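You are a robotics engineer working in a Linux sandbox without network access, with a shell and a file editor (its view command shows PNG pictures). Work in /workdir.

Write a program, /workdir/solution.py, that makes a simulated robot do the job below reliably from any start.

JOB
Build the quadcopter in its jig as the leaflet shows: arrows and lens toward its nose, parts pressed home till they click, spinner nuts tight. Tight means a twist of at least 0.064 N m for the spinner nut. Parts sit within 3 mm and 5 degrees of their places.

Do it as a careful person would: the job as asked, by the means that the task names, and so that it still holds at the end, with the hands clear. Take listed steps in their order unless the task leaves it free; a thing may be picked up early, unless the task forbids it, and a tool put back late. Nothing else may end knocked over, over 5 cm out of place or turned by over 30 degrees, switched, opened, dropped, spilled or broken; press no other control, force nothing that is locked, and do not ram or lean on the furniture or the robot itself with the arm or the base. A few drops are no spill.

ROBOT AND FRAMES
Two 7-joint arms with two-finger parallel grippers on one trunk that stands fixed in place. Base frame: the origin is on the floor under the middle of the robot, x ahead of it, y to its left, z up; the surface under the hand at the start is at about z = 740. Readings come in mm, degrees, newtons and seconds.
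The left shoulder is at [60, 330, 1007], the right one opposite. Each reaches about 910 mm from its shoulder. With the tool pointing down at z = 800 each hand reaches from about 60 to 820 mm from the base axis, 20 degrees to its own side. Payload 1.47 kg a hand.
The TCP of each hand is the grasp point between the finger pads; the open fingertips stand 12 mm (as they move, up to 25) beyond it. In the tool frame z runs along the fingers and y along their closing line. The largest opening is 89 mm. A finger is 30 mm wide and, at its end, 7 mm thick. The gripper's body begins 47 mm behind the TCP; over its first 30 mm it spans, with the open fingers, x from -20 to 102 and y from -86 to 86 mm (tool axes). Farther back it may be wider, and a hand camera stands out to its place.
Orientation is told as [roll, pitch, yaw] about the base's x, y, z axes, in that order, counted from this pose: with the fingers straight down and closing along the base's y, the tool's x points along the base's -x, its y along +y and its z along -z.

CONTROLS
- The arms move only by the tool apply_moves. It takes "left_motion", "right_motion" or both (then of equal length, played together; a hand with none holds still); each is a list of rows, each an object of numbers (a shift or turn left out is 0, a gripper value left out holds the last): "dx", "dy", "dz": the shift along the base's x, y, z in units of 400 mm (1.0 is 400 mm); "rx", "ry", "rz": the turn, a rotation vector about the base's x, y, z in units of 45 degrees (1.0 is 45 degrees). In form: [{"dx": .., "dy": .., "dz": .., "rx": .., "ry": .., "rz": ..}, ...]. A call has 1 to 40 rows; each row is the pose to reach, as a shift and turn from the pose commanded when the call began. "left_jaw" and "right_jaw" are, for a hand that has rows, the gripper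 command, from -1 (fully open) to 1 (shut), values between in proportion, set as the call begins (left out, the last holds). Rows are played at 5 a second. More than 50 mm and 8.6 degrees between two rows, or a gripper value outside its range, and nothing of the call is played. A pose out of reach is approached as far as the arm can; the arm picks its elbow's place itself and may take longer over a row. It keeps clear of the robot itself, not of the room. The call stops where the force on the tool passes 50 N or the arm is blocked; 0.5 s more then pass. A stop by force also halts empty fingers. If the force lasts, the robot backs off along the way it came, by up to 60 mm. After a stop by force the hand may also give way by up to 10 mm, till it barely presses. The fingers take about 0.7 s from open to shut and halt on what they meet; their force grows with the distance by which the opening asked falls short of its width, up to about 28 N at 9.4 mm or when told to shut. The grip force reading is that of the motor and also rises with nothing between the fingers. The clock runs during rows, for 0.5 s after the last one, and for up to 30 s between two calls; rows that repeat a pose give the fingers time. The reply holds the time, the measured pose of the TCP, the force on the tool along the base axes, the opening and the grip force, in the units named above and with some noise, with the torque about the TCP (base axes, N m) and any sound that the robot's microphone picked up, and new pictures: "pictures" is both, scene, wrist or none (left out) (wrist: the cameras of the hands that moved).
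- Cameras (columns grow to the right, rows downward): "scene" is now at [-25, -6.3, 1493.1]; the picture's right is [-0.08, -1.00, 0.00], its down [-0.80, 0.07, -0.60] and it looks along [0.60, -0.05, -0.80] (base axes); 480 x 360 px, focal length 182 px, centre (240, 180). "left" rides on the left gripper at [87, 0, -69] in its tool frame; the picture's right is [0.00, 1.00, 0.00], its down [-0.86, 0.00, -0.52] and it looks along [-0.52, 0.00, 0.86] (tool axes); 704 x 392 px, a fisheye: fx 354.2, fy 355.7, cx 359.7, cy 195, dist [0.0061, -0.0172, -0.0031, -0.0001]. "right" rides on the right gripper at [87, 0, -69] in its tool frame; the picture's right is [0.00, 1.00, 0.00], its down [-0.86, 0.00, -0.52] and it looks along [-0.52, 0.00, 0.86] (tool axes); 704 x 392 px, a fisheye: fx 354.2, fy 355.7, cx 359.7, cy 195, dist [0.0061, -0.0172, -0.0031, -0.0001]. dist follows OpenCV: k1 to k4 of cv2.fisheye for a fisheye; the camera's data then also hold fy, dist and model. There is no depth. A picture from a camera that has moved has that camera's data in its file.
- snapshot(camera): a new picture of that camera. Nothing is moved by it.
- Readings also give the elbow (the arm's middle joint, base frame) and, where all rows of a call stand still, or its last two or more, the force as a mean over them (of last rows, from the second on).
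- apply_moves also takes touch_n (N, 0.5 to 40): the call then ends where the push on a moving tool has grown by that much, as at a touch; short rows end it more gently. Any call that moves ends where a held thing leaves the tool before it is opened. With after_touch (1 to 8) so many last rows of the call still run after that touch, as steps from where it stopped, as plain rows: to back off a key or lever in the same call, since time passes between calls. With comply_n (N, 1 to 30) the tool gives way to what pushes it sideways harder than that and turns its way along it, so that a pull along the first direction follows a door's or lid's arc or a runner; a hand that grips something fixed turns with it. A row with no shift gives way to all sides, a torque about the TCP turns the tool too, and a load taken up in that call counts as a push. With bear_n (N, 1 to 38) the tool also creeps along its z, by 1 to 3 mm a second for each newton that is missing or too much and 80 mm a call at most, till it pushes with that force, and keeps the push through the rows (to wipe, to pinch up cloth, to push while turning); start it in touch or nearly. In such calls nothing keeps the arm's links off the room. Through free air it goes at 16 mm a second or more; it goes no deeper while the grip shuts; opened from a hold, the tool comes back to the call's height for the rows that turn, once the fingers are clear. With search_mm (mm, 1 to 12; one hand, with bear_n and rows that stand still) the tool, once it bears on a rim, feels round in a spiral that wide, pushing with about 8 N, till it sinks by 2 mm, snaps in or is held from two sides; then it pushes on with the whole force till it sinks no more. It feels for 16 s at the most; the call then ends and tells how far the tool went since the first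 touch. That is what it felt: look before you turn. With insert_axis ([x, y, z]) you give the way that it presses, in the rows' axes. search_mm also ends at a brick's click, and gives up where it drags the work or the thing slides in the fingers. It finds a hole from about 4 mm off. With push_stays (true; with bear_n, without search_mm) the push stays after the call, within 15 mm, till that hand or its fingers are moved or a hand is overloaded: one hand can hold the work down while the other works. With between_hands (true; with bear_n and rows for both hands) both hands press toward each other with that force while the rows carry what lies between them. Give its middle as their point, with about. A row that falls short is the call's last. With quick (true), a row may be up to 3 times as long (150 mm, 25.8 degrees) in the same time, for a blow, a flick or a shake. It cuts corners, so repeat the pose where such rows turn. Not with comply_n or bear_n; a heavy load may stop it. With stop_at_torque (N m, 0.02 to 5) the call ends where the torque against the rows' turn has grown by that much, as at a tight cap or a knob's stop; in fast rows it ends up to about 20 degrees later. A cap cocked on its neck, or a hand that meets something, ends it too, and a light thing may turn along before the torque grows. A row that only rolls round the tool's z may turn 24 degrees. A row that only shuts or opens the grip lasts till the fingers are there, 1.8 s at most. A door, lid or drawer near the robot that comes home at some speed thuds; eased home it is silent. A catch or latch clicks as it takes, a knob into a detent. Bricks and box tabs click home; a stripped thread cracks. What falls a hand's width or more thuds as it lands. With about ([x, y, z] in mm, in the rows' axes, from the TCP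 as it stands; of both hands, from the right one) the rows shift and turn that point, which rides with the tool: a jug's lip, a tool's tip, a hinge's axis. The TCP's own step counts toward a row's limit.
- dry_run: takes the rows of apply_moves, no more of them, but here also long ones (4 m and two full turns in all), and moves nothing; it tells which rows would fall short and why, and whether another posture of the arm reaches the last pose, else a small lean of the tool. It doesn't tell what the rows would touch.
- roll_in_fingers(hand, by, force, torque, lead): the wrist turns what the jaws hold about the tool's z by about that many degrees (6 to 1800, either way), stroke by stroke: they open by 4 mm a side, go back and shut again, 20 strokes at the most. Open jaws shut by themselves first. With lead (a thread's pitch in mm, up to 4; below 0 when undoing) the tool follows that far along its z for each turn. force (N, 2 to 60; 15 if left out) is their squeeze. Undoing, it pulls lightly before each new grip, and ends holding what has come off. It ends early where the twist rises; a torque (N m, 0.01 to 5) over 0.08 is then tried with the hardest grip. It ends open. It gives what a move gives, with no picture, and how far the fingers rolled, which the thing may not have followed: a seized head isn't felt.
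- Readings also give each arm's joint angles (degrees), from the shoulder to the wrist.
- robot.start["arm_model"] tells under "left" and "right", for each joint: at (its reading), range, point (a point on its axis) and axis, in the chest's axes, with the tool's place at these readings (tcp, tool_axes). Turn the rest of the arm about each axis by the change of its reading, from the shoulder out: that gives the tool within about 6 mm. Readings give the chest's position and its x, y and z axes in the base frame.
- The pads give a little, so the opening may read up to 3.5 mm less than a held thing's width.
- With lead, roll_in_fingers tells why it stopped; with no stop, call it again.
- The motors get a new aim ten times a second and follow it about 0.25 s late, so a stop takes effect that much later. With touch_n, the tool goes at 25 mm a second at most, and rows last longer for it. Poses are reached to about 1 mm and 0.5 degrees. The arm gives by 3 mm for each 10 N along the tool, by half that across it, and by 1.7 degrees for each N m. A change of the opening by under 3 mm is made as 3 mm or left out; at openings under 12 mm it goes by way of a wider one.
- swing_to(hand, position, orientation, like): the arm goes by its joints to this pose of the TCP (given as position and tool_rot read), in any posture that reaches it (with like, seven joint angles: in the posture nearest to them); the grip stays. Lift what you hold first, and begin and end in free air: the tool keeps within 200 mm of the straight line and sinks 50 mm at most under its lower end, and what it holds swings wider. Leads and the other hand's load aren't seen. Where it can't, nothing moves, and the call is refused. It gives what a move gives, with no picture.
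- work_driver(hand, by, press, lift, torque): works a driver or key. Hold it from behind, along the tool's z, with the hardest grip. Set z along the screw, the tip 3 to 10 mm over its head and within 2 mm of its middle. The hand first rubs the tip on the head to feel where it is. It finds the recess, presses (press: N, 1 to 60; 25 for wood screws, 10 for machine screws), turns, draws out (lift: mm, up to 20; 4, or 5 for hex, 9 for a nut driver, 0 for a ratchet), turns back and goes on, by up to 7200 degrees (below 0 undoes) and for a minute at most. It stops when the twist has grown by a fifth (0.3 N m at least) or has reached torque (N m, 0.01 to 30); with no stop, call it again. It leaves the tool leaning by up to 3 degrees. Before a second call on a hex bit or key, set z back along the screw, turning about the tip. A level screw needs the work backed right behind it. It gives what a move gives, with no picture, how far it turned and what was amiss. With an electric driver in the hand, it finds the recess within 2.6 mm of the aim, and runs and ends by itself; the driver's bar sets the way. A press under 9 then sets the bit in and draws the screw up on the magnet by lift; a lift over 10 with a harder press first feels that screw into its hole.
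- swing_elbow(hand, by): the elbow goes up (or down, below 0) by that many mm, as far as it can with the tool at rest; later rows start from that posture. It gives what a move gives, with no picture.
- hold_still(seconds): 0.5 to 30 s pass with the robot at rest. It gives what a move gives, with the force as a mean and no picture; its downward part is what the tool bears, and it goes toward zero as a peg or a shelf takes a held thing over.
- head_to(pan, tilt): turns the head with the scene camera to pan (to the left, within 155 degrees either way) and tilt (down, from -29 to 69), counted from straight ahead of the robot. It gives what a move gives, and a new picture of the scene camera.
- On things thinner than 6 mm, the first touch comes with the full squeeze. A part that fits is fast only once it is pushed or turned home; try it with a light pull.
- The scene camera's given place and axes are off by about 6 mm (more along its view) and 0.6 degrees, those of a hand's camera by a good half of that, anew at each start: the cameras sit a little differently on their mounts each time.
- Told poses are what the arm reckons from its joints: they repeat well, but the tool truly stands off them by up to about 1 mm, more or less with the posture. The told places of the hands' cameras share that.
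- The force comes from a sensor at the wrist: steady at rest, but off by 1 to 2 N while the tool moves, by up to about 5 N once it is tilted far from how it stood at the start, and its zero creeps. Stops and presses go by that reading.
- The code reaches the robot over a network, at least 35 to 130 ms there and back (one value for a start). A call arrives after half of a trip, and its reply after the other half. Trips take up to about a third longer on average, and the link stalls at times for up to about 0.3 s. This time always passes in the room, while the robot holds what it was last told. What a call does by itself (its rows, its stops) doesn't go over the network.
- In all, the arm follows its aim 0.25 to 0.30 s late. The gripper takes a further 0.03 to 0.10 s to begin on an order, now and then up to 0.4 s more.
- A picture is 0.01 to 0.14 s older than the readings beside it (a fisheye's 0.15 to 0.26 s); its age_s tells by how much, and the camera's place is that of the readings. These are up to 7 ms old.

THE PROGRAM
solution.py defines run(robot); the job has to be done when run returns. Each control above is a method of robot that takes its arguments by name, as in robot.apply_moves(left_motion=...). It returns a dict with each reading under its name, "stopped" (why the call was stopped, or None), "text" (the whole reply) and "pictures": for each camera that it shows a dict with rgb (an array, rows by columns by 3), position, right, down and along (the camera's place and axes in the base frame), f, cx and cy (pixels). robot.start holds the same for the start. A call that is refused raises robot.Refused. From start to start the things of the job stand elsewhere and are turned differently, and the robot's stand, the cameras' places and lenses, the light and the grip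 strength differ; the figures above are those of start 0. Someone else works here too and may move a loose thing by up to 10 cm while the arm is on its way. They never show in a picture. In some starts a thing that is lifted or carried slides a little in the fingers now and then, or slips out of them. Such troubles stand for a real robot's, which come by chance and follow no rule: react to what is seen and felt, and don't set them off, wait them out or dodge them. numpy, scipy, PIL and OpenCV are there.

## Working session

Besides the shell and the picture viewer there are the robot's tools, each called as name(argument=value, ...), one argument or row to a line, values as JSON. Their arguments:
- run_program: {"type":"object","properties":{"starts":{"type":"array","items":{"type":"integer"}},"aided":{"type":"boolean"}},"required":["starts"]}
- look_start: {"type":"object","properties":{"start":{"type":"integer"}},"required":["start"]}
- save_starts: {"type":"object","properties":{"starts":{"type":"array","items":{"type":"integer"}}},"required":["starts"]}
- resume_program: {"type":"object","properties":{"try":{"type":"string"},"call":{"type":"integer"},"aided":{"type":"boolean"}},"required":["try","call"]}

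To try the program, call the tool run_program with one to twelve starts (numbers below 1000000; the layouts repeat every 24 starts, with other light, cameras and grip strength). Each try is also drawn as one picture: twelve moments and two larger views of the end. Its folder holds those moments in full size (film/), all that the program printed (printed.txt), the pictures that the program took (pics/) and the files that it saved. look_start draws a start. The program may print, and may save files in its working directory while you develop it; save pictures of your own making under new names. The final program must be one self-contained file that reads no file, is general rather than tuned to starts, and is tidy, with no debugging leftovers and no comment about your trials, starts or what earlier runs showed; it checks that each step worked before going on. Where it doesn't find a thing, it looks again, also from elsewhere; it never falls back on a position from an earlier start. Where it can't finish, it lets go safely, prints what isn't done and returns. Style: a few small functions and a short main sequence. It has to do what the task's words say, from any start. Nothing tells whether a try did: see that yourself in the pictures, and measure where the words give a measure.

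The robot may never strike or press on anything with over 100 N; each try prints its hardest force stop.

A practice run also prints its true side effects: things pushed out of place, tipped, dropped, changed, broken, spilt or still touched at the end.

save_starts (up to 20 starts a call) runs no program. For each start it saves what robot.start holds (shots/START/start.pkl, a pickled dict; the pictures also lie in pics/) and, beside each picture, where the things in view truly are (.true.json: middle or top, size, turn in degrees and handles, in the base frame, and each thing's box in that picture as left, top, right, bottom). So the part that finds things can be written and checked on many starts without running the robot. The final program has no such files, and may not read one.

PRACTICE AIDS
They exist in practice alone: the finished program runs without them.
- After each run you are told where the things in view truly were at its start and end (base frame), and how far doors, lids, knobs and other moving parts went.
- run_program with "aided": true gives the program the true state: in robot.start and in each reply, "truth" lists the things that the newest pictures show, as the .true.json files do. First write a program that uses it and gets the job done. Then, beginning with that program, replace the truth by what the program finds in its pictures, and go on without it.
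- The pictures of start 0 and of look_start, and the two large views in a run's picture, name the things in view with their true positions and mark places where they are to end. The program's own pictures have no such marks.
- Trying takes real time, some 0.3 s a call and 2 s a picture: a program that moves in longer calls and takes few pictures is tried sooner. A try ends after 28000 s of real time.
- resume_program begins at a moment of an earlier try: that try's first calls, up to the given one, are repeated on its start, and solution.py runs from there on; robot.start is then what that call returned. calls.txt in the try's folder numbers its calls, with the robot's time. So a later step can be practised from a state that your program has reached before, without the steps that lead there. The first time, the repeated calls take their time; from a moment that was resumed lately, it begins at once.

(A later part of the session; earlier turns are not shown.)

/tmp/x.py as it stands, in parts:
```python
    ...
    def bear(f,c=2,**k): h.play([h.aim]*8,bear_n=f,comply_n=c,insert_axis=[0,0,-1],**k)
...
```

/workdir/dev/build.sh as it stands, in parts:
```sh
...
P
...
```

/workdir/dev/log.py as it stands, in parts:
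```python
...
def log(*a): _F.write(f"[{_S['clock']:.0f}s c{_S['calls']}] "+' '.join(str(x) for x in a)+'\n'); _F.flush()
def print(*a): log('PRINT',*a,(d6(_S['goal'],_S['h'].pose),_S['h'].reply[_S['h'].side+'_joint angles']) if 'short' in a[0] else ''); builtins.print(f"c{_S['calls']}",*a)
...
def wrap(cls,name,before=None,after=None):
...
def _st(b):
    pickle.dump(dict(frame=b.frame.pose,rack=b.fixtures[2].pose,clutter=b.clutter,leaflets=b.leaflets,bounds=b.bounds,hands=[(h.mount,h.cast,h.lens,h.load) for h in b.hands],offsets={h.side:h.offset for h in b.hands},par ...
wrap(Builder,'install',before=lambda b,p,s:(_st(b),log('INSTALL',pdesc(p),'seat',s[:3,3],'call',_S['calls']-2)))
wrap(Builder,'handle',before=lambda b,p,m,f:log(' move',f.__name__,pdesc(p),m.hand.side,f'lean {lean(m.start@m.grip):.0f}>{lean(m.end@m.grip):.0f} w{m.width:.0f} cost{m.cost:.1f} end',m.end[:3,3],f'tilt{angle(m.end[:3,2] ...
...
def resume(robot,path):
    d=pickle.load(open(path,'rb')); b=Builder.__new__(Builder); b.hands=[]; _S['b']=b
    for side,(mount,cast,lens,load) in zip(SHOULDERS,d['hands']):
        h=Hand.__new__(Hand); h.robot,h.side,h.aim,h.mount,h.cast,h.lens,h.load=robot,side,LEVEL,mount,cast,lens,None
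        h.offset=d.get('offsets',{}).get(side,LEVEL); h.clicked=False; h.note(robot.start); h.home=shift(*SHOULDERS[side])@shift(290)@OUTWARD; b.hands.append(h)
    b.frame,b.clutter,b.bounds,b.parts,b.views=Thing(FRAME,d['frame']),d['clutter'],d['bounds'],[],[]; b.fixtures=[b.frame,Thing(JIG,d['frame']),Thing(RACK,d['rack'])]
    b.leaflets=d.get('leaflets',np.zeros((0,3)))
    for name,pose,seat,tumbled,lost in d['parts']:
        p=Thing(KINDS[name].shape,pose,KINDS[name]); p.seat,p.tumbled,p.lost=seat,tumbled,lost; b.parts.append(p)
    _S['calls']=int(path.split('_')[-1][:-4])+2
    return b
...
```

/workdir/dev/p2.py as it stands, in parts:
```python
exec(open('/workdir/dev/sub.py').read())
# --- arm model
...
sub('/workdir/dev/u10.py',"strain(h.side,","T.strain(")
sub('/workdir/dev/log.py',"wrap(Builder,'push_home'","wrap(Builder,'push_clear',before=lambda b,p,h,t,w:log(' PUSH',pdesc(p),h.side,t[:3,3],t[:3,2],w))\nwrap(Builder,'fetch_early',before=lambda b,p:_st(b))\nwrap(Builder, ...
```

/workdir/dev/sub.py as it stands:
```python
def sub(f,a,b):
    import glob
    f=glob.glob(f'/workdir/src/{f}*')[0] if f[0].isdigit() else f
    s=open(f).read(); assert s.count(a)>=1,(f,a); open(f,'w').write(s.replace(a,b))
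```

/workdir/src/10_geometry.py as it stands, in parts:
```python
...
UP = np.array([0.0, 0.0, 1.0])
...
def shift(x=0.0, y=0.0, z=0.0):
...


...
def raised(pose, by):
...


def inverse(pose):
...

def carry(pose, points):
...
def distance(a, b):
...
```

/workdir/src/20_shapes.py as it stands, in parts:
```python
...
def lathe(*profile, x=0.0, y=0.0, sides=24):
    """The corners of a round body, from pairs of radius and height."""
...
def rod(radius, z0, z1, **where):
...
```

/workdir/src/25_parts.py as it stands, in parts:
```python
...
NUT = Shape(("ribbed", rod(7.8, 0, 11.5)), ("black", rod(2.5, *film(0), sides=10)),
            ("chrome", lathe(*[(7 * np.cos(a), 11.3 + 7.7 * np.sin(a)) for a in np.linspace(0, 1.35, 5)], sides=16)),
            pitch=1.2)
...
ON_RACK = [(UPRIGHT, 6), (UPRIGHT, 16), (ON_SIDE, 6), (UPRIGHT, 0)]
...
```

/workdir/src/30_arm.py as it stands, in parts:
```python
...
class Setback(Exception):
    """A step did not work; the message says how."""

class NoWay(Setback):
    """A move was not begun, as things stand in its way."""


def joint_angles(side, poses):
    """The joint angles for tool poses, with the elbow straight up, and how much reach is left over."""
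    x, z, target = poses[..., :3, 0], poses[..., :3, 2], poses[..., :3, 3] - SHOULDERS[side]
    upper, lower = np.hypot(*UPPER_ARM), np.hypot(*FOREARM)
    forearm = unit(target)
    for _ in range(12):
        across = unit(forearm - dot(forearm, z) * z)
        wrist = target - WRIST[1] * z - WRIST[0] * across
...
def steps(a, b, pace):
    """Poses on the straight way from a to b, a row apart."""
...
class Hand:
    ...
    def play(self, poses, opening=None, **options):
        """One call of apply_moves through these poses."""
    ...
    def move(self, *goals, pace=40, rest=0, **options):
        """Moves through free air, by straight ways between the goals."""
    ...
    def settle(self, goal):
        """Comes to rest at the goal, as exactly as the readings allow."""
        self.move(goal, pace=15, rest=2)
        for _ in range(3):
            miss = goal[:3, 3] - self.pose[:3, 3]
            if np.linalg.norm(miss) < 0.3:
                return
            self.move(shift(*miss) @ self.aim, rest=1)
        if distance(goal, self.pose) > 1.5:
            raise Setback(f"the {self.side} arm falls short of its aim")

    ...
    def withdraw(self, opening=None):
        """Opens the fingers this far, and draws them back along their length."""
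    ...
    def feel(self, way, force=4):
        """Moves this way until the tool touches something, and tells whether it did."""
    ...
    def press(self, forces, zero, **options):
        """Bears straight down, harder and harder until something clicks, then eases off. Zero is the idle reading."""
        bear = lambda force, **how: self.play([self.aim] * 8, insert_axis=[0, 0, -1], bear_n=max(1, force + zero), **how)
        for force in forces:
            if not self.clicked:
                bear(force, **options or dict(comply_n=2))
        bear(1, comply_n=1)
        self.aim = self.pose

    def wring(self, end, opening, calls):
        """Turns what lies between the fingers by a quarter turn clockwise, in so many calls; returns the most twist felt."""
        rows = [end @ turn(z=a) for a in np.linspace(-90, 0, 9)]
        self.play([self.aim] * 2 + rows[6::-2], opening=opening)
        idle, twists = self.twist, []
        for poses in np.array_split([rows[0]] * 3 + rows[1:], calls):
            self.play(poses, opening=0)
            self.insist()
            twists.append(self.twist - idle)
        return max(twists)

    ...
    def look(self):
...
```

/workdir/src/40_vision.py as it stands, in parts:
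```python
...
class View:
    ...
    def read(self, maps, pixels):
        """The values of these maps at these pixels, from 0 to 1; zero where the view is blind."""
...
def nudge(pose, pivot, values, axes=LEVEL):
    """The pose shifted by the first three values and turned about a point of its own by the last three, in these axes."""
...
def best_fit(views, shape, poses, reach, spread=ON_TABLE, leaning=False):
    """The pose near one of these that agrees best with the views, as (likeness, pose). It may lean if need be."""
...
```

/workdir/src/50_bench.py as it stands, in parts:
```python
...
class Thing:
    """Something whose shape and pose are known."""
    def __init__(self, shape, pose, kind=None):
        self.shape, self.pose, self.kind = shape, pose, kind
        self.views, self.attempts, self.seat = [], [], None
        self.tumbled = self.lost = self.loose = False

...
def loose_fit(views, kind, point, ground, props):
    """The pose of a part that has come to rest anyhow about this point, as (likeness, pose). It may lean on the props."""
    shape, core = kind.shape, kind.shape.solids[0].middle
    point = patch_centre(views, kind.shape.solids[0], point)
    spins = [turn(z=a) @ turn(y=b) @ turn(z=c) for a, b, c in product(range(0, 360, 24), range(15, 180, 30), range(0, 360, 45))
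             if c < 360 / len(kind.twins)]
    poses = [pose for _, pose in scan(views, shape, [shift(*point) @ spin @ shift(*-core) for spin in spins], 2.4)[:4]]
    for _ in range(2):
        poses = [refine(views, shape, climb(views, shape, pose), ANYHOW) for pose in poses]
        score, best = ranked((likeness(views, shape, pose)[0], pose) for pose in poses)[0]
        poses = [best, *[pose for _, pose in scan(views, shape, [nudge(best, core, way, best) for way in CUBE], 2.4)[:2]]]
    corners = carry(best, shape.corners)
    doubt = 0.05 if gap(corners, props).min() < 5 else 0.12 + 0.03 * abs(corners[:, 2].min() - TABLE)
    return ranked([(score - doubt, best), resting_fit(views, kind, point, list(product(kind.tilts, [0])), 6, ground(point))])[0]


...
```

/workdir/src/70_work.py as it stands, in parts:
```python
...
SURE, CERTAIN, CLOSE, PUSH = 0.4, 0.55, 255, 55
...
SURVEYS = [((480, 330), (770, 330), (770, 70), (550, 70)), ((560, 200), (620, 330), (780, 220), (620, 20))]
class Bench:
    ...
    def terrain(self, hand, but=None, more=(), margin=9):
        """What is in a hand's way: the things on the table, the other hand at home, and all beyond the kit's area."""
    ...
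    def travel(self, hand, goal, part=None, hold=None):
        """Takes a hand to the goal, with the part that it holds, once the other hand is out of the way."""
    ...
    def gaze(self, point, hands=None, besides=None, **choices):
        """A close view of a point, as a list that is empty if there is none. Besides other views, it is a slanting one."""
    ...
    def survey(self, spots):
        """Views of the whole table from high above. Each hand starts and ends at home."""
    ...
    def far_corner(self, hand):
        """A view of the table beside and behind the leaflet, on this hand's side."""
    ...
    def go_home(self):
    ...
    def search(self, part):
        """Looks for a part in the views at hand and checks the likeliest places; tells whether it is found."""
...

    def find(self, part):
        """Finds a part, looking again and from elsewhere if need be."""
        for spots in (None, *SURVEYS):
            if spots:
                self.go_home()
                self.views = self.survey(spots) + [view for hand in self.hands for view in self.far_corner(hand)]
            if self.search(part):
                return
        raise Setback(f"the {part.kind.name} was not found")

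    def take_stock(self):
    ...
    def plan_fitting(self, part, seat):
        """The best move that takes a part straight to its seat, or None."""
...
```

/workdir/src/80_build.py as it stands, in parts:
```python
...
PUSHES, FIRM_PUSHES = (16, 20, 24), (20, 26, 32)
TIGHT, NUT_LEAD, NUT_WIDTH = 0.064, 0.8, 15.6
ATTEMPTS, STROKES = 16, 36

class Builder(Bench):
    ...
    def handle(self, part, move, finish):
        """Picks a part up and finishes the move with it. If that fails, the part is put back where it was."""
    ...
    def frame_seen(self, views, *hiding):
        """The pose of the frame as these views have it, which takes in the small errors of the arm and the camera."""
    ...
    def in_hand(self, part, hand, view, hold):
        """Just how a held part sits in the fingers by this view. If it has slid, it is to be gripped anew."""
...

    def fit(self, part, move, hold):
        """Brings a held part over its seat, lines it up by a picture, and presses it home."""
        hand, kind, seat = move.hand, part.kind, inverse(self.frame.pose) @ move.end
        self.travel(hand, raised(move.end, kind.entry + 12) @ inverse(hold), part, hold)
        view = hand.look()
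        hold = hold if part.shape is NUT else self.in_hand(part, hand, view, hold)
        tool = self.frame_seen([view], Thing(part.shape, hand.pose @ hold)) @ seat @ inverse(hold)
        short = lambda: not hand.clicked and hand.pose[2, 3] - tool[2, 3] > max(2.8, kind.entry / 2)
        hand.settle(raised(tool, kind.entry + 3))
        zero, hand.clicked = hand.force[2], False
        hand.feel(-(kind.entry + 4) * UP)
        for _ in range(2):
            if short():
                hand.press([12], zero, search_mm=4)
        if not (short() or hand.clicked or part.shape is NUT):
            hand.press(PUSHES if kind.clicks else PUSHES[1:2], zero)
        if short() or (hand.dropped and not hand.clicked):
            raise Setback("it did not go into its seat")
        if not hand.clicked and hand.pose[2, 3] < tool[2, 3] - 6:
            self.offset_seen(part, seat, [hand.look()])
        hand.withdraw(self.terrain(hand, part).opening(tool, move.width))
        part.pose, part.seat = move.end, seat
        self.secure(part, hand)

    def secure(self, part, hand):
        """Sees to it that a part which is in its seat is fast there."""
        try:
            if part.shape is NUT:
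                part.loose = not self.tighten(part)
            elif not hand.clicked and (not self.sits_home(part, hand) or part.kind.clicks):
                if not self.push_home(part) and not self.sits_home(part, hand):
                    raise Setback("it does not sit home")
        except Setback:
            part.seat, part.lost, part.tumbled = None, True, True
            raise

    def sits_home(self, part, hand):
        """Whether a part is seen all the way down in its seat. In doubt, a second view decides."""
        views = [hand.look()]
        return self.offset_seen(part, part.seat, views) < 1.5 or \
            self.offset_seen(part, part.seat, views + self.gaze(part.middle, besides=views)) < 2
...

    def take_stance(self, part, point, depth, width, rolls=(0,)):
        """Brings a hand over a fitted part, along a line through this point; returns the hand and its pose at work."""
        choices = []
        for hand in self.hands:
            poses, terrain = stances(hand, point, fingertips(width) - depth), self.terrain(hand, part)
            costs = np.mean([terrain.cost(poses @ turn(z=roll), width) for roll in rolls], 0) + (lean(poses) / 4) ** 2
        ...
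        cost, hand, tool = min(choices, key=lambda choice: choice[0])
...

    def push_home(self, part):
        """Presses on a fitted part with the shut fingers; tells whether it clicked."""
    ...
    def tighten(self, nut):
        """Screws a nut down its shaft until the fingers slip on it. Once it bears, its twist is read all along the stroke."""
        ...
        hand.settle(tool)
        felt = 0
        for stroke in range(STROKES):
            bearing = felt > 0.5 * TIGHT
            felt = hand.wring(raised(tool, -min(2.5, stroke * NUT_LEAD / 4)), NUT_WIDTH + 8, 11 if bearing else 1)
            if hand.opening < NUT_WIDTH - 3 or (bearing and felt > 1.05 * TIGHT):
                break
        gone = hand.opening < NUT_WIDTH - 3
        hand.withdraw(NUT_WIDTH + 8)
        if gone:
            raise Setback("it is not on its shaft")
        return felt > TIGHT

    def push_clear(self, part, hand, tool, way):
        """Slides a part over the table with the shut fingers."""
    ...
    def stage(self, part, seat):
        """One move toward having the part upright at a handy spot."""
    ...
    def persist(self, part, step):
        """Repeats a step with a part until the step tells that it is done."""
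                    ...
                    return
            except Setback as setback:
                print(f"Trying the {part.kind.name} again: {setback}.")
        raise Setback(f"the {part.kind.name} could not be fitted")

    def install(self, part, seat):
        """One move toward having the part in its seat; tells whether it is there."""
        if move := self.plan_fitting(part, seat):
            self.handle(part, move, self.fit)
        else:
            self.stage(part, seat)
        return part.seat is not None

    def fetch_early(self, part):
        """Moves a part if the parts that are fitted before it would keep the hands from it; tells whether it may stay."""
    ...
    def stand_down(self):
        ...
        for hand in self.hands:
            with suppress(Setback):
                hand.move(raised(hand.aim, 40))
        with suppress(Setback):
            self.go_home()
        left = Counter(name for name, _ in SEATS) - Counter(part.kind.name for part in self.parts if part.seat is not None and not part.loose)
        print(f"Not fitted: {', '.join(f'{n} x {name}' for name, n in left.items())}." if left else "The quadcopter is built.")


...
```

```bash
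cd /workdir; cp -r src /tmp/src_bak2; cat > /tmp/e1.py <<'E'
exec(open('/workdir/dev/sub.py').read())
# arms
sub('30','''class NoWay(Setback):
    """A move was not begun, as things stand in its way."""
''','''class NoWay(Setback):
    """A move was not begun, as things stand in its way."""


class Unseated(Setback):
    """A part that was put into its seat has not stayed there."""


class DeadEnd(Exception):
    """The work can't go on."""
''')
sub('30','''        for _ in range(3):
            miss = goal[:3, 3] - self.pose[:3, 3]
            if np.linalg.norm(miss) < 0.3:
                return
            self.move(shift(*miss) @ self.aim, rest=1)
        if distance(goal, self.pose) > 1.5:''','''        for share in 0.9, 0.6, 0.5:
            miss = goal[:3, 3] - self.pose[:3, 3]
            if np.linalg.norm(miss) < 0.35:
                return
            self.move(shift(*share * miss) @ self.aim, rest=1)
        if distance(goal, self.pose) > 2.8:''')
sub('30','''            if not self.clicked:
                bear(force, **options or dict(comply_n=2))
        bear(1, comply_n=1)''','''            if not self.clicked and not self.dropped:
                bear(force, **options or dict(comply_n=2))
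        if not self.dropped:
            bear(1, comply_n=1)''')
sub('30','''        self.play([self.aim] * 2 + rows[6::-2], opening=opening)''','''        self.play(steps(self.aim, end, 15) + rows[::-2], opening=opening)''')
# bench
sub('50','''        self.tumbled = self.lost = self.loose = False''','''        self.tumbled = self.lost = self.fast = False''')
sub('50','''    corners = carry(best, shape.corners)
    doubt''','''    if kind.supplied is ON_RACK and best[2, 2] < 0:
        best = nudge(best, core, (0, 0, 0, 180, 0, 0), best)
    corners = carry(best, shape.corners)
    doubt''')
sub('70','''    def find(self, part):
        """Finds a part, looking again and from elsewhere if need be."""
        for spots in (None, *SURVEYS):
            if spots:
                self.go_home()
                self.views = self.survey(spots) + [view for hand in self.hands for view in self.far_corner(hand)]
            if self.search(part):
                return
        raise Setback(f"the {part.kind.name} was not found")
''','''    def fresh_views(self):
        """Sets of new views, to find a part in: from close by all round the frame, and of the whole table."""
        for spots, reach in zip(SURVEYS * 2, (70, 110, 45, 170)):
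            self.go_home()
            yield self.survey(spots) + [view for hand in self.hands for view in self.far_corner(hand)]
            points = carry(self.frame.pose, rod(reach, 10, 10, sides=4)[:4])
            yield [view for point in points for view in self.gaze(point)]

    def find(self, part):
        """Finds a part, looking again and from elsewhere if need be."""
        for self.views in chain([self.views], self.fresh_views()):
            if self.search(part):
                return
        raise DeadEnd(f"the {part.kind.name} was not found")
''')
# build
sub('80','ATTEMPTS, STROKES = 16, 36','ATTEMPTS, STROKES = 30, 36')
s=open('/workdir/src/80_build.py').read()
a=s.index('    def fit(self, part, move, hold):'); b=s.index('    def take_stance(')
s=s[:a]+'''    def fit(self, part, move, hold):
        """Brings a held part over its seat, lines it up by a picture, and presses it home."""
        hand, kind, seat = move.hand, part.kind, inverse(self.frame.pose) @ move.end
        self.travel(hand, raised(move.end, kind.entry + 12) @ inverse(hold), part, hold)
        view, zero, hand.clicked = hand.look(), hand.force[2], False
        hold = hold if part.shape is NUT else self.in_hand(part, hand, view, hold)
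        tool = self.frame_seen([view], Thing(part.shape, hand.pose @ hold)) @ seat @ inverse(hold)
        height, aside = lambda: hand.pose[2, 3] - tool[2, 3], lambda: np.hypot(*(hand.pose - tool)[:2, 3])
        short = lambda: not hand.clicked and height() > max(2.8, kind.entry / 2)
        hand.settle(raised(tool, kind.entry + 4))
        hand.feel(-(kind.entry + 5) * UP)
        if height() > kind.entry + 2.8 or hand.force[2] > zero + 12:
            raise Setback("it has slid in the fingers")
        for _ in range(2):
            if short() and aside() < ASTRAY:
                hand.press([12], zero, search_mm=4)
        if not (short() or aside() > ASTRAY or hand.clicked or part.shape is NUT):
            hand.press(PUSHES if kind.clicks else PUSHES[1:2], zero)
        if not hand.clicked and (short() or hand.dropped or aside() > ASTRAY):
            raise Setback("it did not go into its seat")
        if not hand.clicked and height() < -6:
            self.offset_seen(part, seat, [hand.look()])
        opening = self.terrain(hand, part).opening(tool, move.width)
        part.pose, part.seat, part.fast = move.end, seat, hand.clicked
        hand.withdraw(opening)

    def secure(self, part):
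        """Sees to it that a part which is in its seat is fast there. One that isn't is to be taken anew."""
        try:
            if part.shape is NUT:
                part.fast = self.tighten(part)
            elif part.kind.supplied is ON_RACK:
                part.fast = self.sits_home(part, 5)
            else:
                part.fast = self.sits_home(part) and not part.kind.clicks or self.push_home(part) or self.sits_home(part)
            if not part.fast and part.shape is not NUT:
                raise Unseated("it does not sit home")
        except Unseated:
            part.seat, part.lost, part.tumbled = None, True, True
            raise

    def sits_home(self, part, play=2):
        """Whether a part is seen all the way down in its seat. In doubt, a second view decides."""
        hand = min(self.hands, key=lambda hand: distance(hand.pose, part.pose))
        views = [hand.look()] if distance(hand.pose, part.pose) < 130 else self.gaze(part.middle)
        with suppress(Unseated):
            if self.offset_seen(part, part.seat, views) < 0.75 * play:
                return True
        return self.offset_seen(part, part.seat, views + self.gaze(part.middle, besides=views)) < play

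    def offset_seen(self, part, seat, views):
        """How far above its seat the views show a part."""
        seat = self.frame_seen(views) @ seat
        score, pose = best_fit(views, part.shape, [raised(seat, z) for z in (0, 2, 4, 7)], 1.2, (0.4, 0.4, 3, 1, 1, 2))
        if score < 0.7 * SURE:
            raise Unseated("it is not to be seen in its seat")
        return pose[2, 3] - seat[2, 3]

'''+s[b:]
open('/workdir/src/80_build.py','w').write(s)
sub('80','''TIGHT, NUT_LEAD,''','''ASTRAY = 6.5
TIGHT, NUT_LEAD,''')
sub('80','''        felt = 0
        for stroke in range(STROKES):
            bearing = felt > 0.5 * TIGHT
            felt = hand.wring(raised(tool, -min(2.5, stroke * NUT_LEAD / 4)), NUT_WIDTH + 8, 11 if bearing else 1)
            if hand.opening < NUT_WIDTH - 3 or (bearing and felt > 1.05 * TIGHT):
                break
        gone = hand.opening < NUT_WIDTH - 3
        hand.withdraw(NUT_WIDTH + 8)
        if gone:
            raise Setback("it is not on its shaft")
        return felt > TIGHT
''','''        felt = 0
        try:
            for stroke in range(STROKES):
                bearing = felt > 0.5 * TIGHT
                felt = hand.wring(raised(tool, -min(2.5, stroke * NUT_LEAD / 4)), NUT_WIDTH + 8, 11 if bearing else 1)
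                if hand.opening < NUT_WIDTH - 3:
                    raise Unseated("it is not on its shaft")
                if bearing and felt > 1.05 * TIGHT:
                    return True
            return False
        finally:
            hand.withdraw(NUT_WIDTH + 8)
''')
sub('80','''        raise Setback(f"the {part.kind.name} could not be fitted")''','''        raise DeadEnd(f"the {part.kind.name} could not be fitted")''')
sub('80','''        """One move toward having the part in its seat; tells whether it is there."""
        if move := self.plan_fitting(part, seat):
            self.handle(part, move, self.fit)
        else:
            self.stage(part, seat)
        return part.seat is not None
''','''        """One step toward having the part fast in its seat; tells whether it is."""
        if part.seat is not None:
            self.secure(part)
        elif move := self.plan_fitting(part, seat):
            self.handle(part, move, self.fit)
        else:
            self.stage(part, seat)
        return part.fast
''')
sub('80','''for part in self.parts if part.seat is not None and not part.loose)''','''for part in self.parts if part.fast)''')
sub('80','''            with suppress(Setback):
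                builder.persist(part, lambda: builder.fetch_early(part))''','''            with suppress(DeadEnd):
                builder.persist(part, lambda: builder.fetch_early(part))''')
sub('80','''    except Setback as setback:
        print(f"Stopped: {setback}.")''','''    except (Setback, DeadEnd) as reason:
        print(f"Stopped: {reason}.")''')
E
python /tmp/e1.py; grep -n "loose\b" src/*.py dev/log.py dev/env.py dev/sim.py | cut -c1-150
```

```text
(no output)
```

```bash
cd /workdir; cat > /tmp/e2.py <<'E'
exec(open('/workdir/dev/sub.py').read())
sub('80',''' or hand.force[2] > zero + 12:''',''':''')
sub('70','''        """Sets of new views, to find a part in: from close by all round the frame, and of the whole table."""
        for spots, reach in zip(SURVEYS * 2, (70, 110, 45, 170)):
            self.go_home()
            yield self.survey(spots) + [view for hand in self.hands for view in self.far_corner(hand)]
            points = carry(self.frame.pose, rod(reach, 10, 10, sides=4)[:4])
            yield [view for point in points for view in self.gaze(point)]
''','''        """Sets of new views to find a part in: of the whole table, and then also from close by all round the frame."""
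        for spots, reach in zip(SURVEYS * 2, (70, 130, 45, 200)):
            self.go_home()
            views = self.survey(spots) + [view for hand in self.hands for view in self.far_corner(hand)]
            yield views
            yield views + [view for point in carry(self.frame.pose, lathe((reach, 10), sides=4)) for view in self.gaze(point)]
''')
sub('70','''        for self.views in chain([self.views], self.fresh_views()):
            if self.search(part):''','''        for views in chain([self.views], self.fresh_views()):
            self.views = views
            if self.search(part):''')
sub('80','''        """How far above its seat the views show a part."""
''','''        """How far above its seat the views show a part."""
        if not views:
            raise Setback("no hand could look at it")
''')
sub('/workdir/dev/log.py','''p.seat,p.tumbled,p.lost=seat,tumbled,lost;''','''p.seat,p.tumbled,p.lost,p.fast=seat,tumbled,lost,seat is not None;''')
sub('/workdir/dev/log.py','''wrap(Builder,'install',before=lambda b,p,s:(_st(b),log(''','''wrap(Builder,'install',before=lambda b,p,s:p.seat is None and (_st(b),log(''')
E
python /tmp/e2.py; dev/build.sh dev/log.py
```

```text
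1930 /workdir/solution.py
```

run_program(
  starts=[79,80,81,82,83,95,97,98],
  aided=true,
)

```text
start 79: the program ran to its end; ended at 2132 s after 1143 calls; force stops 0; side effects: none; picture: runs/046_start79/film.png
truly, at the start (base frame, mm): green propeller middle [566.0, -102.0, 750.0], turned -111.0 degrees; pink propeller middle [745.0, -107.0, 750.0], turned -94.0 degrees; green propeller middle [665.0, -106.0, 750.0], turned -115.0 degrees; pink propeller middle [696.0, -75.0, 750.0], turned -79.0 degrees; speed controller middle [523.0, 147.0, 744.0], turned -114.0 degrees; brushless motor middle [748.0, -228.0, 752.0], turned -168.0 degrees; spinner nut middle [482.0, -228.0, 748.0], turned -88.0 degrees; brushless motor middle [592.0, -179.0, 752.0], turned 99.0 degrees; spinner nut middle [518.0, 32.0, 748.0], turned 24.0 degrees; brushless motor middle [594.0, -242.0, 752.0], turned -34.0 degrees; spinner nut middle [725.0, -348.0, 748.0], turned 8.0 degrees; brushless motor middle [673.0, -256.0, 752.0], turned -28.0 degrees; spinner nut middle [374.0, -79.0, 748.0], turned -120.0 degrees; flight controller middle [743.0, 282.0, 744.0], turned -16.0 degrees; nose camera middle [677.0, 362.0, 750.0], turned 45.0 degrees; radio receiver middle [784.0, 116.0, 749.0], turned 77.0 degrees
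truly, at the end (base frame, mm): green propeller middle [598.0, 194.0, 792.0], turned -139.0 degrees; pink propeller middle [730.0, 194.0, 792.0], turned -43.0 degrees; green propeller middle [730.0, 46.0, 792.0], turned 40.0 degrees; pink propeller middle [598.0, 46.0, 792.0], turned -42.0 degrees; brushless motor middle [731.0, 46.0, 786.0], turned 179.0 degrees; spinner nut middle [731.0, 46.0, 806.0], turned -109.0 degrees; brushless motor middle [599.0, 46.0, 786.0], turned -22.0 degrees; spinner nut middle [599.0, 46.0, 806.0], turned 173.0 degrees; brushless motor middle [599.0, 194.0, 786.0], turned 67.0 degrees; spinner nut middle [731.0, 194.0, 806.0], turned -8.0 degrees; brushless motor middle [731.0, 194.0, 786.0], turned 27.0 degrees; spinner nut middle [599.0, 194.0, 806.0], turned -63.0 degrees; nose camera middle [611.0, 120.0, 779.0], turned -90.0 degrees; top deck middle [676.0, 120.0, 799.0], turned -90.0 degrees; drone battery middle [658.0, 120.0, 810.0], turned -90.0 degrees; navigation puck middle [707.0, 120.0, 806.0], turned -159.0 degrees
c1144 The quadcopter is built.

start 80: the program ran to its end; ended at 2204 s after 1205 calls; force stops 2, the hardest at 50 N; side effects: none; picture: runs/046_start80/film.png
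truly, at the start (base frame, mm): green propeller middle [590.0, -186.0, 750.0], turned -90.0 degrees; pink propeller middle [651.0, -174.0, 750.0], turned -97.0 degrees; green propeller middle [604.0, -207.0, 753.0], turned -80.0 degrees; pink propeller middle [733.0, -184.0, 750.0], turned -120.0 degrees; speed controller middle [426.0, 240.0, 744.0], turned 53.0 degrees; brushless motor middle [530.0, -314.0, 752.0], turned 118.0 degrees; spinner nut middle [547.0, -73.0, 748.0], turned 130.0 degrees; brushless motor middle [790.0, -46.0, 752.0], turned -176.0 degrees; spinner nut middle [756.0, -295.0, 748.0], turned -161.0 degrees; brushless motor middle [495.0, -25.0, 752.0], turned -164.0 degrees; spinner nut middle [484.0, -95.0, 748.0], turned 44.0 degrees; brushless motor middle [772.0, -384.0, 752.0], turned -98.0 degrees; spinner nut middle [835.0, -389.0, 748.0], turned 19.0 degrees; flight controller middle [765.0, 212.0, 744.0], turned 162.0 degrees; nose camera middle [728.0, 279.0, 750.0], turned 99.0 degrees; radio receiver middle [789.0, 73.0, 749.0], turned 14.0 degrees
truly, at the end (base frame, mm): green propeller middle [730.0, -54.0, 792.0], turned 41.0 degrees; pink propeller middle [730.0, 95.0, 792.0], turned 139.0 degrees; green propeller middle [599.0, 95.0, 792.0], turned 41.0 degrees; pink propeller middle [598.0, -53.0, 792.0], turned 134.0 degrees; brushless motor middle [599.0, 94.0, 786.0], turned -125.0 degrees; spinner nut middle [599.0, -54.0, 806.0], turned 11.0 degrees; brushless motor middle [731.0, -54.0, 786.0], turned -58.0 degrees; spinner nut middle [731.0, -54.0, 806.0], turned -32.0 degrees; brushless motor middle [599.0, -54.0, 786.0], turned 13.0 degrees; spinner nut middle [599.0, 94.0, 806.0], turned -129.0 degrees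; brushless motor middle [731.0, 94.0, 786.0], turned -52.0 degrees; spinner nut middle [731.0, 94.0, 806.0], turned 112.0 degrees; nose camera middle [611.0, 20.0, 779.0], turned -90.0 degrees; top deck middle [676.0, 20.0, 799.0], turned -90.0 degrees; drone battery middle [659.0, 20.0, 809.0], turned 90.0 degrees; navigation puck middle [707.0, 20.0, 806.0], turned -168.0 degrees
c537 Trying the green propeller again: the right arm was stopped: stopped in row 2 (right hand): the force on the tool passed its limit at 50 N (the readings are from after the stop); the commanded pose is now the measured one.
c640 Trying the green propeller again: it does not lie where it was expected.
c998 Trying the nut again: it does not lie where it was expected.
c1207 The quadcopter is built.

start 81: the program ran to its end; ended at 2773 s after 1421 calls; force stops 0; side effects: none; picture: runs/046_start81/film.png
truly, at the start (base frame, mm): green propeller middle [521.0, -179.0, 750.0], turned -82.0 degrees; pink propeller middle [597.0, -163.0, 750.0], turned -94.0 degrees; green propeller middle [560.0, -185.0, 760.0], turned -88.0 degrees; pink propeller middle [683.0, -167.0, 750.0], turned -101.0 degrees; speed controller middle [500.0, 272.0, 744.0], turned 105.0 degrees; brushless motor middle [429.0, -77.0, 752.0], turned -58.0 degrees; spinner nut middle [644.0, -268.0, 748.0], turned -49.0 degrees; brushless motor middle [541.0, -280.0, 752.0], turned 45.0 degrees; spinner nut middle [885.0, -216.0, 748.0], turned 22.0 degrees; brushless motor middle [824.0, -416.0, 752.0], turned -35.0 degrees; spinner nut middle [456.0, -138.0, 748.0], turned -69.0 degrees; brushless motor middle [411.0, -256.0, 752.0], turned -93.0 degrees; spinner nut middle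 [612.0, -429.0, 748.0], turned -3.0 degrees; flight controller middle [755.0, 84.0, 744.0], turned 177.0 degrees; nose camera middle [618.0, 270.0, 750.0], turned 180.0 degrees; radio receiver middle [784.0, 321.0, 749.0], turned -94.0 degrees
truly, at the end (base frame, mm): green propeller middle [549.0, 95.0, 792.0], turned 41.0 degrees; pink propeller middle [548.0, -53.0, 792.0], turned 138.0 degrees; green propeller middle [680.0, -54.0, 792.0], turned -139.0 degrees; pink propeller middle [681.0, 93.0, 792.0], turned 138.0 degrees; speed controller middle [614.0, 21.0, 775.0], turned -90.0 degrees; brushless motor middle [549.0, -53.0, 786.0], turned 68.0 degrees; spinner nut middle [681.0, -54.0, 806.0], turned 176.0 degrees; brushless motor middle [681.0, -54.0, 786.0], turned 109.0 degrees; spinner nut middle [681.0, 94.0, 806.0], turned -62.0 degrees; brushless motor middle [681.0, 94.0, 786.0], turned -159.0 degrees; spinner nut middle [549.0, -53.0, 806.0], turned 68.0 degrees; brushless motor middle [549.0, 95.0, 786.0], turned 139.0 degrees; spinner nut middle [549.0, 95.0, 806.0], turned -72.0 degrees; flight controller middle [615.0, 20.0, 783.0], turned -90.0 degrees; nose camera middle [561.0, 20.0, 779.0], turned -90.0 degrees; top deck middle [626.0, 20.0, 799.0], turned -90.0 degrees
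c410 Trying the deck again: it has slid in the fingers.
c483 Trying the deck again: the fingers did not get hold of it.
c505 Trying the deck again: the fingers did not get hold of it.
c521 Trying the deck again: the fingers did not get hold of it.
c544 Trying the deck again: the fingers did not get hold of it.
c566 Trying the deck again: the fingers did not get hold of it.
c589 Trying the deck again: the fingers did not get hold of it.
c611 Trying the deck again: the fingers did not get hold of it.
c630 Trying the deck again: the fingers did not get hold of it.
c649 Trying the deck again: the fingers did not get hold of it.
c673 Trying the deck again: it slipped out of the fingers.
c861 Trying the pink propeller again: it slipped out of the fingers.
c1423 The quadcopter is built.

start 82: the program ran to its end; ended at 2294 s after 1222 calls; force stops 0; side effects: none; picture: runs/046_start82/film.png
truly, at the start (base frame, mm): green propeller middle [510.0, -185.0, 760.0], turned -94.0 degrees; pink propeller middle [610.0, -185.0, 760.0], turned -91.0 degrees; green propeller middle [573.0, -171.0, 750.0], turned -91.0 degrees; pink propeller middle [683.0, -185.0, 750.0], turned -69.0 degrees; speed controller middle [435.0, -58.0, 744.0], turned -2.0 degrees; brushless motor middle [570.0, -301.0, 752.0], turned 58.0 degrees; spinner nut middle [516.0, -282.0, 748.0], turned 64.0 degrees; brushless motor middle [442.0, -129.0, 752.0], turned -77.0 degrees; spinner nut middle [699.0, -288.0, 748.0], turned -16.0 degrees; brushless motor middle [391.0, -254.0, 752.0], turned 38.0 degrees; spinner nut middle [687.0, -111.0, 748.0], turned 17.0 degrees; brushless motor middle [653.0, -406.0, 752.0], turned -68.0 degrees; spinner nut middle [748.0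, 114.0, 748.0], turned 72.0 degrees; flight controller middle [747.0, 221.0, 744.0], turned -121.0 degrees; nose camera middle [412.0, 233.0, 750.0], turned -103.0 degrees; radio receiver middle [816.0, 239.0, 749.0], turned -128.0 degrees
truly, at the end (base frame, mm): green propeller middle [680.0, -54.0, 792.0], turned -141.0 degrees; pink propeller middle [548.0, -54.0, 792.0], turned 137.0 degrees; green propeller middle [549.0, 94.0, 792.0], turned -139.0 degrees; pink propeller middle [681.0, 94.0, 792.0], turned -42.0 degrees; speed controller middle [615.0, 20.0, 775.0], turned -90.0 degrees; brushless motor middle [681.0, -54.0, 786.0], turned 105.0 degrees; spinner nut middle [549.0, -54.0, 806.0], turned 115.0 degrees; brushless motor middle [549.0, -54.0, 786.0], turned 83.0 degrees; spinner nut middle [681.0, 94.0, 806.0], turned -76.0 degrees; brushless motor middle [549.0, 94.0, 786.0], turned 9.0 degrees; spinner nut middle [681.0, -54.0, 806.0], turned 158.0 degrees; brushless motor middle [681.0, 94.0, 786.0], turned 51.0 degrees; spinner nut middle [549.0, 94.0, 806.0], turned -66.0 degrees; flight controller middle [615.0, 20.0, 783.0], turned -90.0 degrees; nose camera middle [561.0, 20.0, 779.0], turned -90.0 degrees; top deck middle [626.0, 20.0, 799.0], turned -90.0 degrees
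c327 Trying the flight controller again: it did not go into its seat.
c668 Trying the pink propeller again: it slipped out of the fingers.
c1224 The quadcopter is built.

start 83: the program ran to its end; ended at 2113 s after 1174 calls; force stops 0; side effects: none; picture: runs/046_start83/film.png
truly, at the start (base frame, mm): green propeller middle [510.0, -185.0, 760.0], turned -94.0 degrees; pink propeller middle [628.0, -185.0, 753.0], turned -79.0 degrees; green propeller middle [550.0, -192.0, 750.0], turned -84.0 degrees; pink propeller middle [669.0, -165.0, 750.0], turned -74.0 degrees; speed controller middle [535.0, 284.0, 744.0], turned 173.0 degrees; brushless motor middle [583.0, -317.0, 752.0], turned -89.0 degrees; spinner nut middle [652.0, -331.0, 748.0], turned 45.0 degrees; brushless motor middle [645.0, -394.0, 752.0], turned 119.0 degrees; spinner nut middle [633.0, -280.0, 748.0], turned -138.0 degrees; brushless motor middle [738.0, -349.0, 752.0], turned -17.0 degrees; spinner nut middle [486.0, 77.0, 748.0], turned -110.0 degrees; brushless motor middle [895.0, -279.0, 752.0], turned 173.0 degrees; spinner nut middle [452.0, -89.0, 748.0], turned 6.0 degrees; flight controller middle [653.0, 287.0, 744.0], turned -106.0 degrees; nose camera middle [736.0, 117.0, 750.0], turned -11.0 degrees; radio receiver middle [735.0, 202.0, 749.0], turned 141.0 degrees
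truly, at the end (base frame, mm): green propeller middle [681.0, -54.0, 792.0], turned -138.0 degrees; pink propeller middle [549.0, -54.0, 792.0], turned 140.0 degrees; green propeller middle [549.0, 94.0, 792.0], turned 41.0 degrees; pink propeller middle [681.0, 94.0, 792.0], turned 139.0 degrees; speed controller middle [615.0, 20.0, 775.0], turned -90.0 degrees; brushless motor middle [549.0, -54.0, 786.0], turned 101.0 degrees; spinner nut middle [681.0, 94.0, 806.0], turned -13.0 degrees; brushless motor middle [549.0, 94.0, 786.0], turned 122.0 degrees; spinner nut middle [681.0, -54.0, 806.0], turned 102.0 degrees; brushless motor middle [681.0, 94.0, 786.0], turned -104.0 degrees; spinner nut middle [549.0, 94.0, 806.0], turned -92.0 degrees; brushless motor middle [681.0, -54.0, 786.0], turned 173.0 degrees; spinner nut middle [549.0, -54.0, 806.0], turned 104.0 degrees; flight controller middle [615.0, 20.0, 783.0], turned -90.0 degrees; nose camera middle [561.0, 20.0, 779.0], turned -90.0 degrees; top deck middle [626.0, 20.0, 799.0], turned -90.0 degrees
c305 Trying the speed controller again: the fingers did not get hold of it.
c1176 The quadcopter is built.

start 95: the program ran to its end; ended at 2258 s after 1268 calls; force stops 0; side effects: none; picture: runs/046_start95/film.png
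truly, at the start (base frame, mm): green propeller middle [524.0, -139.0, 750.0], turned -87.0 degrees; pink propeller middle [622.0, -126.0, 750.0], turned -85.0 degrees; green propeller middle [571.0, -140.0, 750.0], turned -109.0 degrees; pink propeller middle [693.0, -129.0, 750.0], turned -59.0 degrees; speed controller middle [746.0, 98.0, 744.0], turned -17.0 degrees; brushless motor middle [414.0, 36.0, 752.0], turned -127.0 degrees; spinner nut middle [485.0, -17.0, 748.0], turned 49.0 degrees; brushless motor middle [447.0, -341.0, 752.0], turned -35.0 degrees; spinner nut middle [702.0, -262.0, 748.0], turned 141.0 degrees; brushless motor middle [641.0, -342.0, 752.0], turned 37.0 degrees; spinner nut middle [475.0, -163.0, 748.0], turned 167.0 degrees; brushless motor middle [506.0, -310.0, 752.0], turned 49.0 degrees; spinner nut middle [610.0, -251.0, 748.0], turned 69.0 degrees; flight controller middle [466.0, 133.0, 744.0], turned -53.0 degrees; nose camera middle [487.0, 383.0, 750.0], turned 179.0 degrees; radio receiver middle [673.0, 412.0, 749.0], turned 51.0 degrees
truly, at the end (base frame, mm): green propeller middle [549.0, 143.0, 792.0], turned 40.0 degrees; pink propeller middle [549.0, -4.0, 792.0], turned 139.0 degrees; green propeller middle [681.0, -4.0, 792.0], turned -137.0 degrees; pink propeller middle [681.0, 143.0, 792.0], turned -42.0 degrees; brushless motor middle [549.0, -4.0, 786.0], turned 135.0 degrees; spinner nut middle [549.0, -4.0, 806.0], turned 115.0 degrees; brushless motor middle [681.0, 144.0, 786.0], turned 45.0 degrees; spinner nut middle [681.0, 144.0, 806.0], turned 154.0 degrees; brushless motor middle [681.0, -4.0, 786.0], turned 128.0 degrees; spinner nut middle [681.0, -4.0, 806.0], turned -52.0 degrees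; brushless motor middle [549.0, 144.0, 786.0], turned 150.0 degrees; spinner nut middle [549.0, 144.0, 806.0], turned -178.0 degrees; nose camera middle [561.0, 70.0, 779.0], turned -90.0 degrees; top deck middle [626.0, 70.0, 799.0], turned -90.0 degrees; drone battery middle [609.0, 70.0, 809.0], turned 90.0 degrees; navigation puck middle [657.0, 70.0, 806.0], turned 75.0 degrees
c378 Trying the camera again: it does not lie where it was expected.
c879 Trying the nut again: the fingers did not get hold of it.
c953 Trying the nut again: it slipped out of the fingers.
c1270 The quadcopter is built.

start 97: the program ran to its end; ended at 2120 s after 1178 calls; force stops 0; side effects: none; picture: runs/046_start97/film.png
truly, at the start (base frame, mm): green propeller middle [579.0, -243.0, 753.0], turned -102.0 degrees; pink propeller middle [686.0, -240.0, 750.0], turned -105.0 degrees; green propeller middle [632.0, -215.0, 750.0], turned -91.0 degrees; pink propeller middle [710.0, -235.0, 760.0], turned -85.0 degrees; speed controller middle [691.0, 248.0, 744.0], turned -160.0 degrees; brushless motor middle [452.0, -98.0, 752.0], turned 166.0 degrees; spinner nut middle [479.0, -322.0, 748.0], turned -116.0 degrees; brushless motor middle [768.0, -407.0, 752.0], turned -64.0 degrees; spinner nut middle [487.0, -185.0, 748.0], turned -100.0 degrees; spinner nut middle [787.0, -335.0, 748.0], turned -20.0 degrees; brushless motor middle [705.0, -390.0, 752.0], turned 1.0 degrees; spinner nut middle [751.0, -283.0, 748.0], turned -80.0 degrees; flight controller middle [412.0, 143.0, 744.0], turned 38.0 degrees; nose camera middle [740.0, 131.0, 750.0], turned -131.0 degrees; radio receiver middle [593.0, 260.0, 749.0], turned -70.0 degrees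; top deck middle [616.0, 140.0, 755.0], turned -90.0 degrees
truly, at the end (base frame, mm): green propeller middle [731.0, -103.0, 792.0], turned -140.0 degrees; pink propeller middle [730.0, 44.0, 792.0], turned -42.0 degrees; green propeller middle [598.0, 44.0, 792.0], turned -140.0 degrees; pink propeller middle [599.0, -103.0, 792.0], turned 137.0 degrees; brushless motor middle [599.0, -104.0, 786.0], turned 107.0 degrees; spinner nut middle [599.0, 44.0, 806.0], turned 100.0 degrees; brushless motor middle [599.0, 44.0, 786.0], turned -153.0 degrees; spinner nut middle [599.0, -104.0, 806.0], turned 23.0 degrees; brushless motor middle [731.0, -104.0, 786.0], turned -149.0 degrees; spinner nut middle [731.0, 44.0, 806.0], turned 24.0 degrees; brushless motor middle [731.0, 44.0, 786.0], turned 114.0 degrees; spinner nut middle [731.0, -104.0, 806.0], turned 2.0 degrees; nose camera middle [611.0, -30.0, 779.0], turned -90.0 degrees; top deck middle [676.0, -30.0, 799.0], turned -90.0 degrees; drone battery middle [659.0, -30.0, 809.0], turned -90.0 degrees; navigation puck middle [707.0, -30.0, 806.0], turned 109.0 degrees
c204 Trying the motor again: it does not lie where it was expected.
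c698 Trying the nut again: it slipped out of the fingers.
c1071 Trying the nut again: it has shifted.
c1180 The quadcopter is built.

start 98: the program ran to its end; ended at 1510 s after 747 calls; force stops 0; side effects: quad prop0 is still touched; picture: runs/046_start98/film.png
truly, at the start (base frame, mm): green propeller middle [579.0, -292.0, 750.0], turned -120.0 degrees; pink propeller middle [647.0, -291.0, 750.0], turned -93.0 degrees; green propeller middle [610.0, -285.0, 760.0], turned -88.0 degrees; pink propeller middle [729.0, -297.0, 750.0], turned -96.0 degrees; speed controller middle [508.0, -59.0, 744.0], turned 128.0 degrees; brushless motor middle [403.0, -262.0, 752.0], turned 92.0 degrees; spinner nut middle [540.0, -372.0, 748.0], turned 32.0 degrees; brushless motor middle [536.0, -139.0, 752.0], turned -83.0 degrees; spinner nut middle [718.0, -450.0, 748.0], turned 125.0 degrees; brushless motor middle [751.0, -390.0, 752.0], turned -68.0 degrees; spinner nut middle [883.0, -413.0, 748.0], turned 178.0 degrees; brushless motor middle [803.0, -516.0, 752.0], turned -144.0 degrees; spinner nut middle [812.0, -365.0, 748.0], turned -20.0 degrees; flight controller middle [650.0, 179.0, 744.0], turned 118.0 degrees; nose camera middle [749.0, 55.0, 750.0], turned 148.0 degrees; radio receiver middle [544.0, 211.0, 749.0], turned 28.0 degrees
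truly, at the end (base frame, mm): green propeller middle [383.0, -343.0, 984.0], turned -171.0 degrees; pink propeller middle [598.0, -154.0, 792.0], turned -42.0 degrees; green propeller middle [730.0, -154.0, 792.0], turned -139.0 degrees; pink propeller middle [729.0, -297.0, 750.0], turned -96.0 degrees; speed controller middle [664.0, -79.0, 775.0], turned -90.0 degrees; brushless motor middle [599.0, -6.0, 786.0], turned 127.0 degrees; spinner nut middle [540.0, -372.0, 748.0], turned 32.0 degrees; brushless motor middle [599.0, -154.0, 786.0], turned 89.0 degrees; spinner nut middle [718.0, -450.0, 748.0], turned 125.0 degrees; brushless motor middle [731.0, -154.0, 786.0], turned -142.0 degrees; brushless motor middle [731.0, -6.0, 786.0], turned 44.0 degrees; spinner nut middle [812.0, -365.0, 748.0], turned -20.0 degrees; flight controller middle [665.0, -80.0, 783.0], turned -90.0 degrees; nose camera middle [611.0, -80.0, 779.0], turned -90.0 degrees; radio receiver middle [714.0, -80.0, 777.0], turned -90.0 degrees; top deck middle [676.0, -80.0, 799.0], turned -90.0 degrees
c715 Trying the green propeller again: no clear way was found for the right hand.
c716 Trying the green propeller again: no clear way was found for the right hand.
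c717 Trying the green propeller again: no clear way was found for the right hand.
c718 Trying the green propeller again: no clear way was found for the right hand.
c719 Trying the green propeller again: no clear way was found for the right hand.
c720 Trying the green propeller again: no clear way was found for the right hand.
c721 Trying the green propeller again: no clear way was found for the right hand.
c722 Trying the green propeller again: no clear way was found for the right hand.
c723 Trying the green propeller again: no clear way was found for the right hand.
c724 Trying the green propeller again: no clear way was found for the right hand.
c725 Trying the green propeller again: no clear way was found for the right hand.
c726 Trying the green propeller again: no clear way was found for the right hand.
c727 Trying the green propeller again: no clear way was found for the right hand.
c728 Trying the green propeller again: no clear way was found for the right hand.
c729 Trying the green propeller again: no clear way was found for the right hand.
c730 Trying the green propeller again: no clear way was found for the right hand.
c731 Trying the green propeller again: no clear way was found for the right hand.
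c732 Trying the green propeller again: no clear way was found for the right hand.
c733 Trying the green propeller again: no clear way was found for the right hand.
c734 Trying the green propeller again: no clear way was found for the right hand.
c735 Trying the green propeller again: no clear way was found for the right hand.
c736 Trying the green propeller again: no clear way was found for the right hand.
c737 Trying the green propeller again: no clear way was found for the right hand.
c738 Trying the green propeller again: no clear way was found for the right hand.
c739 Trying the green propeller again: no clear way was found for the right hand.
c740 Trying the green propeller again: no clear way was found for the right hand.
c741 Trying the green propeller again: no clear way was found for the right hand.
c742 Trying the green propeller again: no clear way was found for the right hand.
c743 Trying the green propeller again: no clear way was found for the right hand.
c743 Stopped: the green propeller could not be fitted.
c749 Not fitted: 1 x pink propeller, 1 x green propeller, 4 x nut.
```

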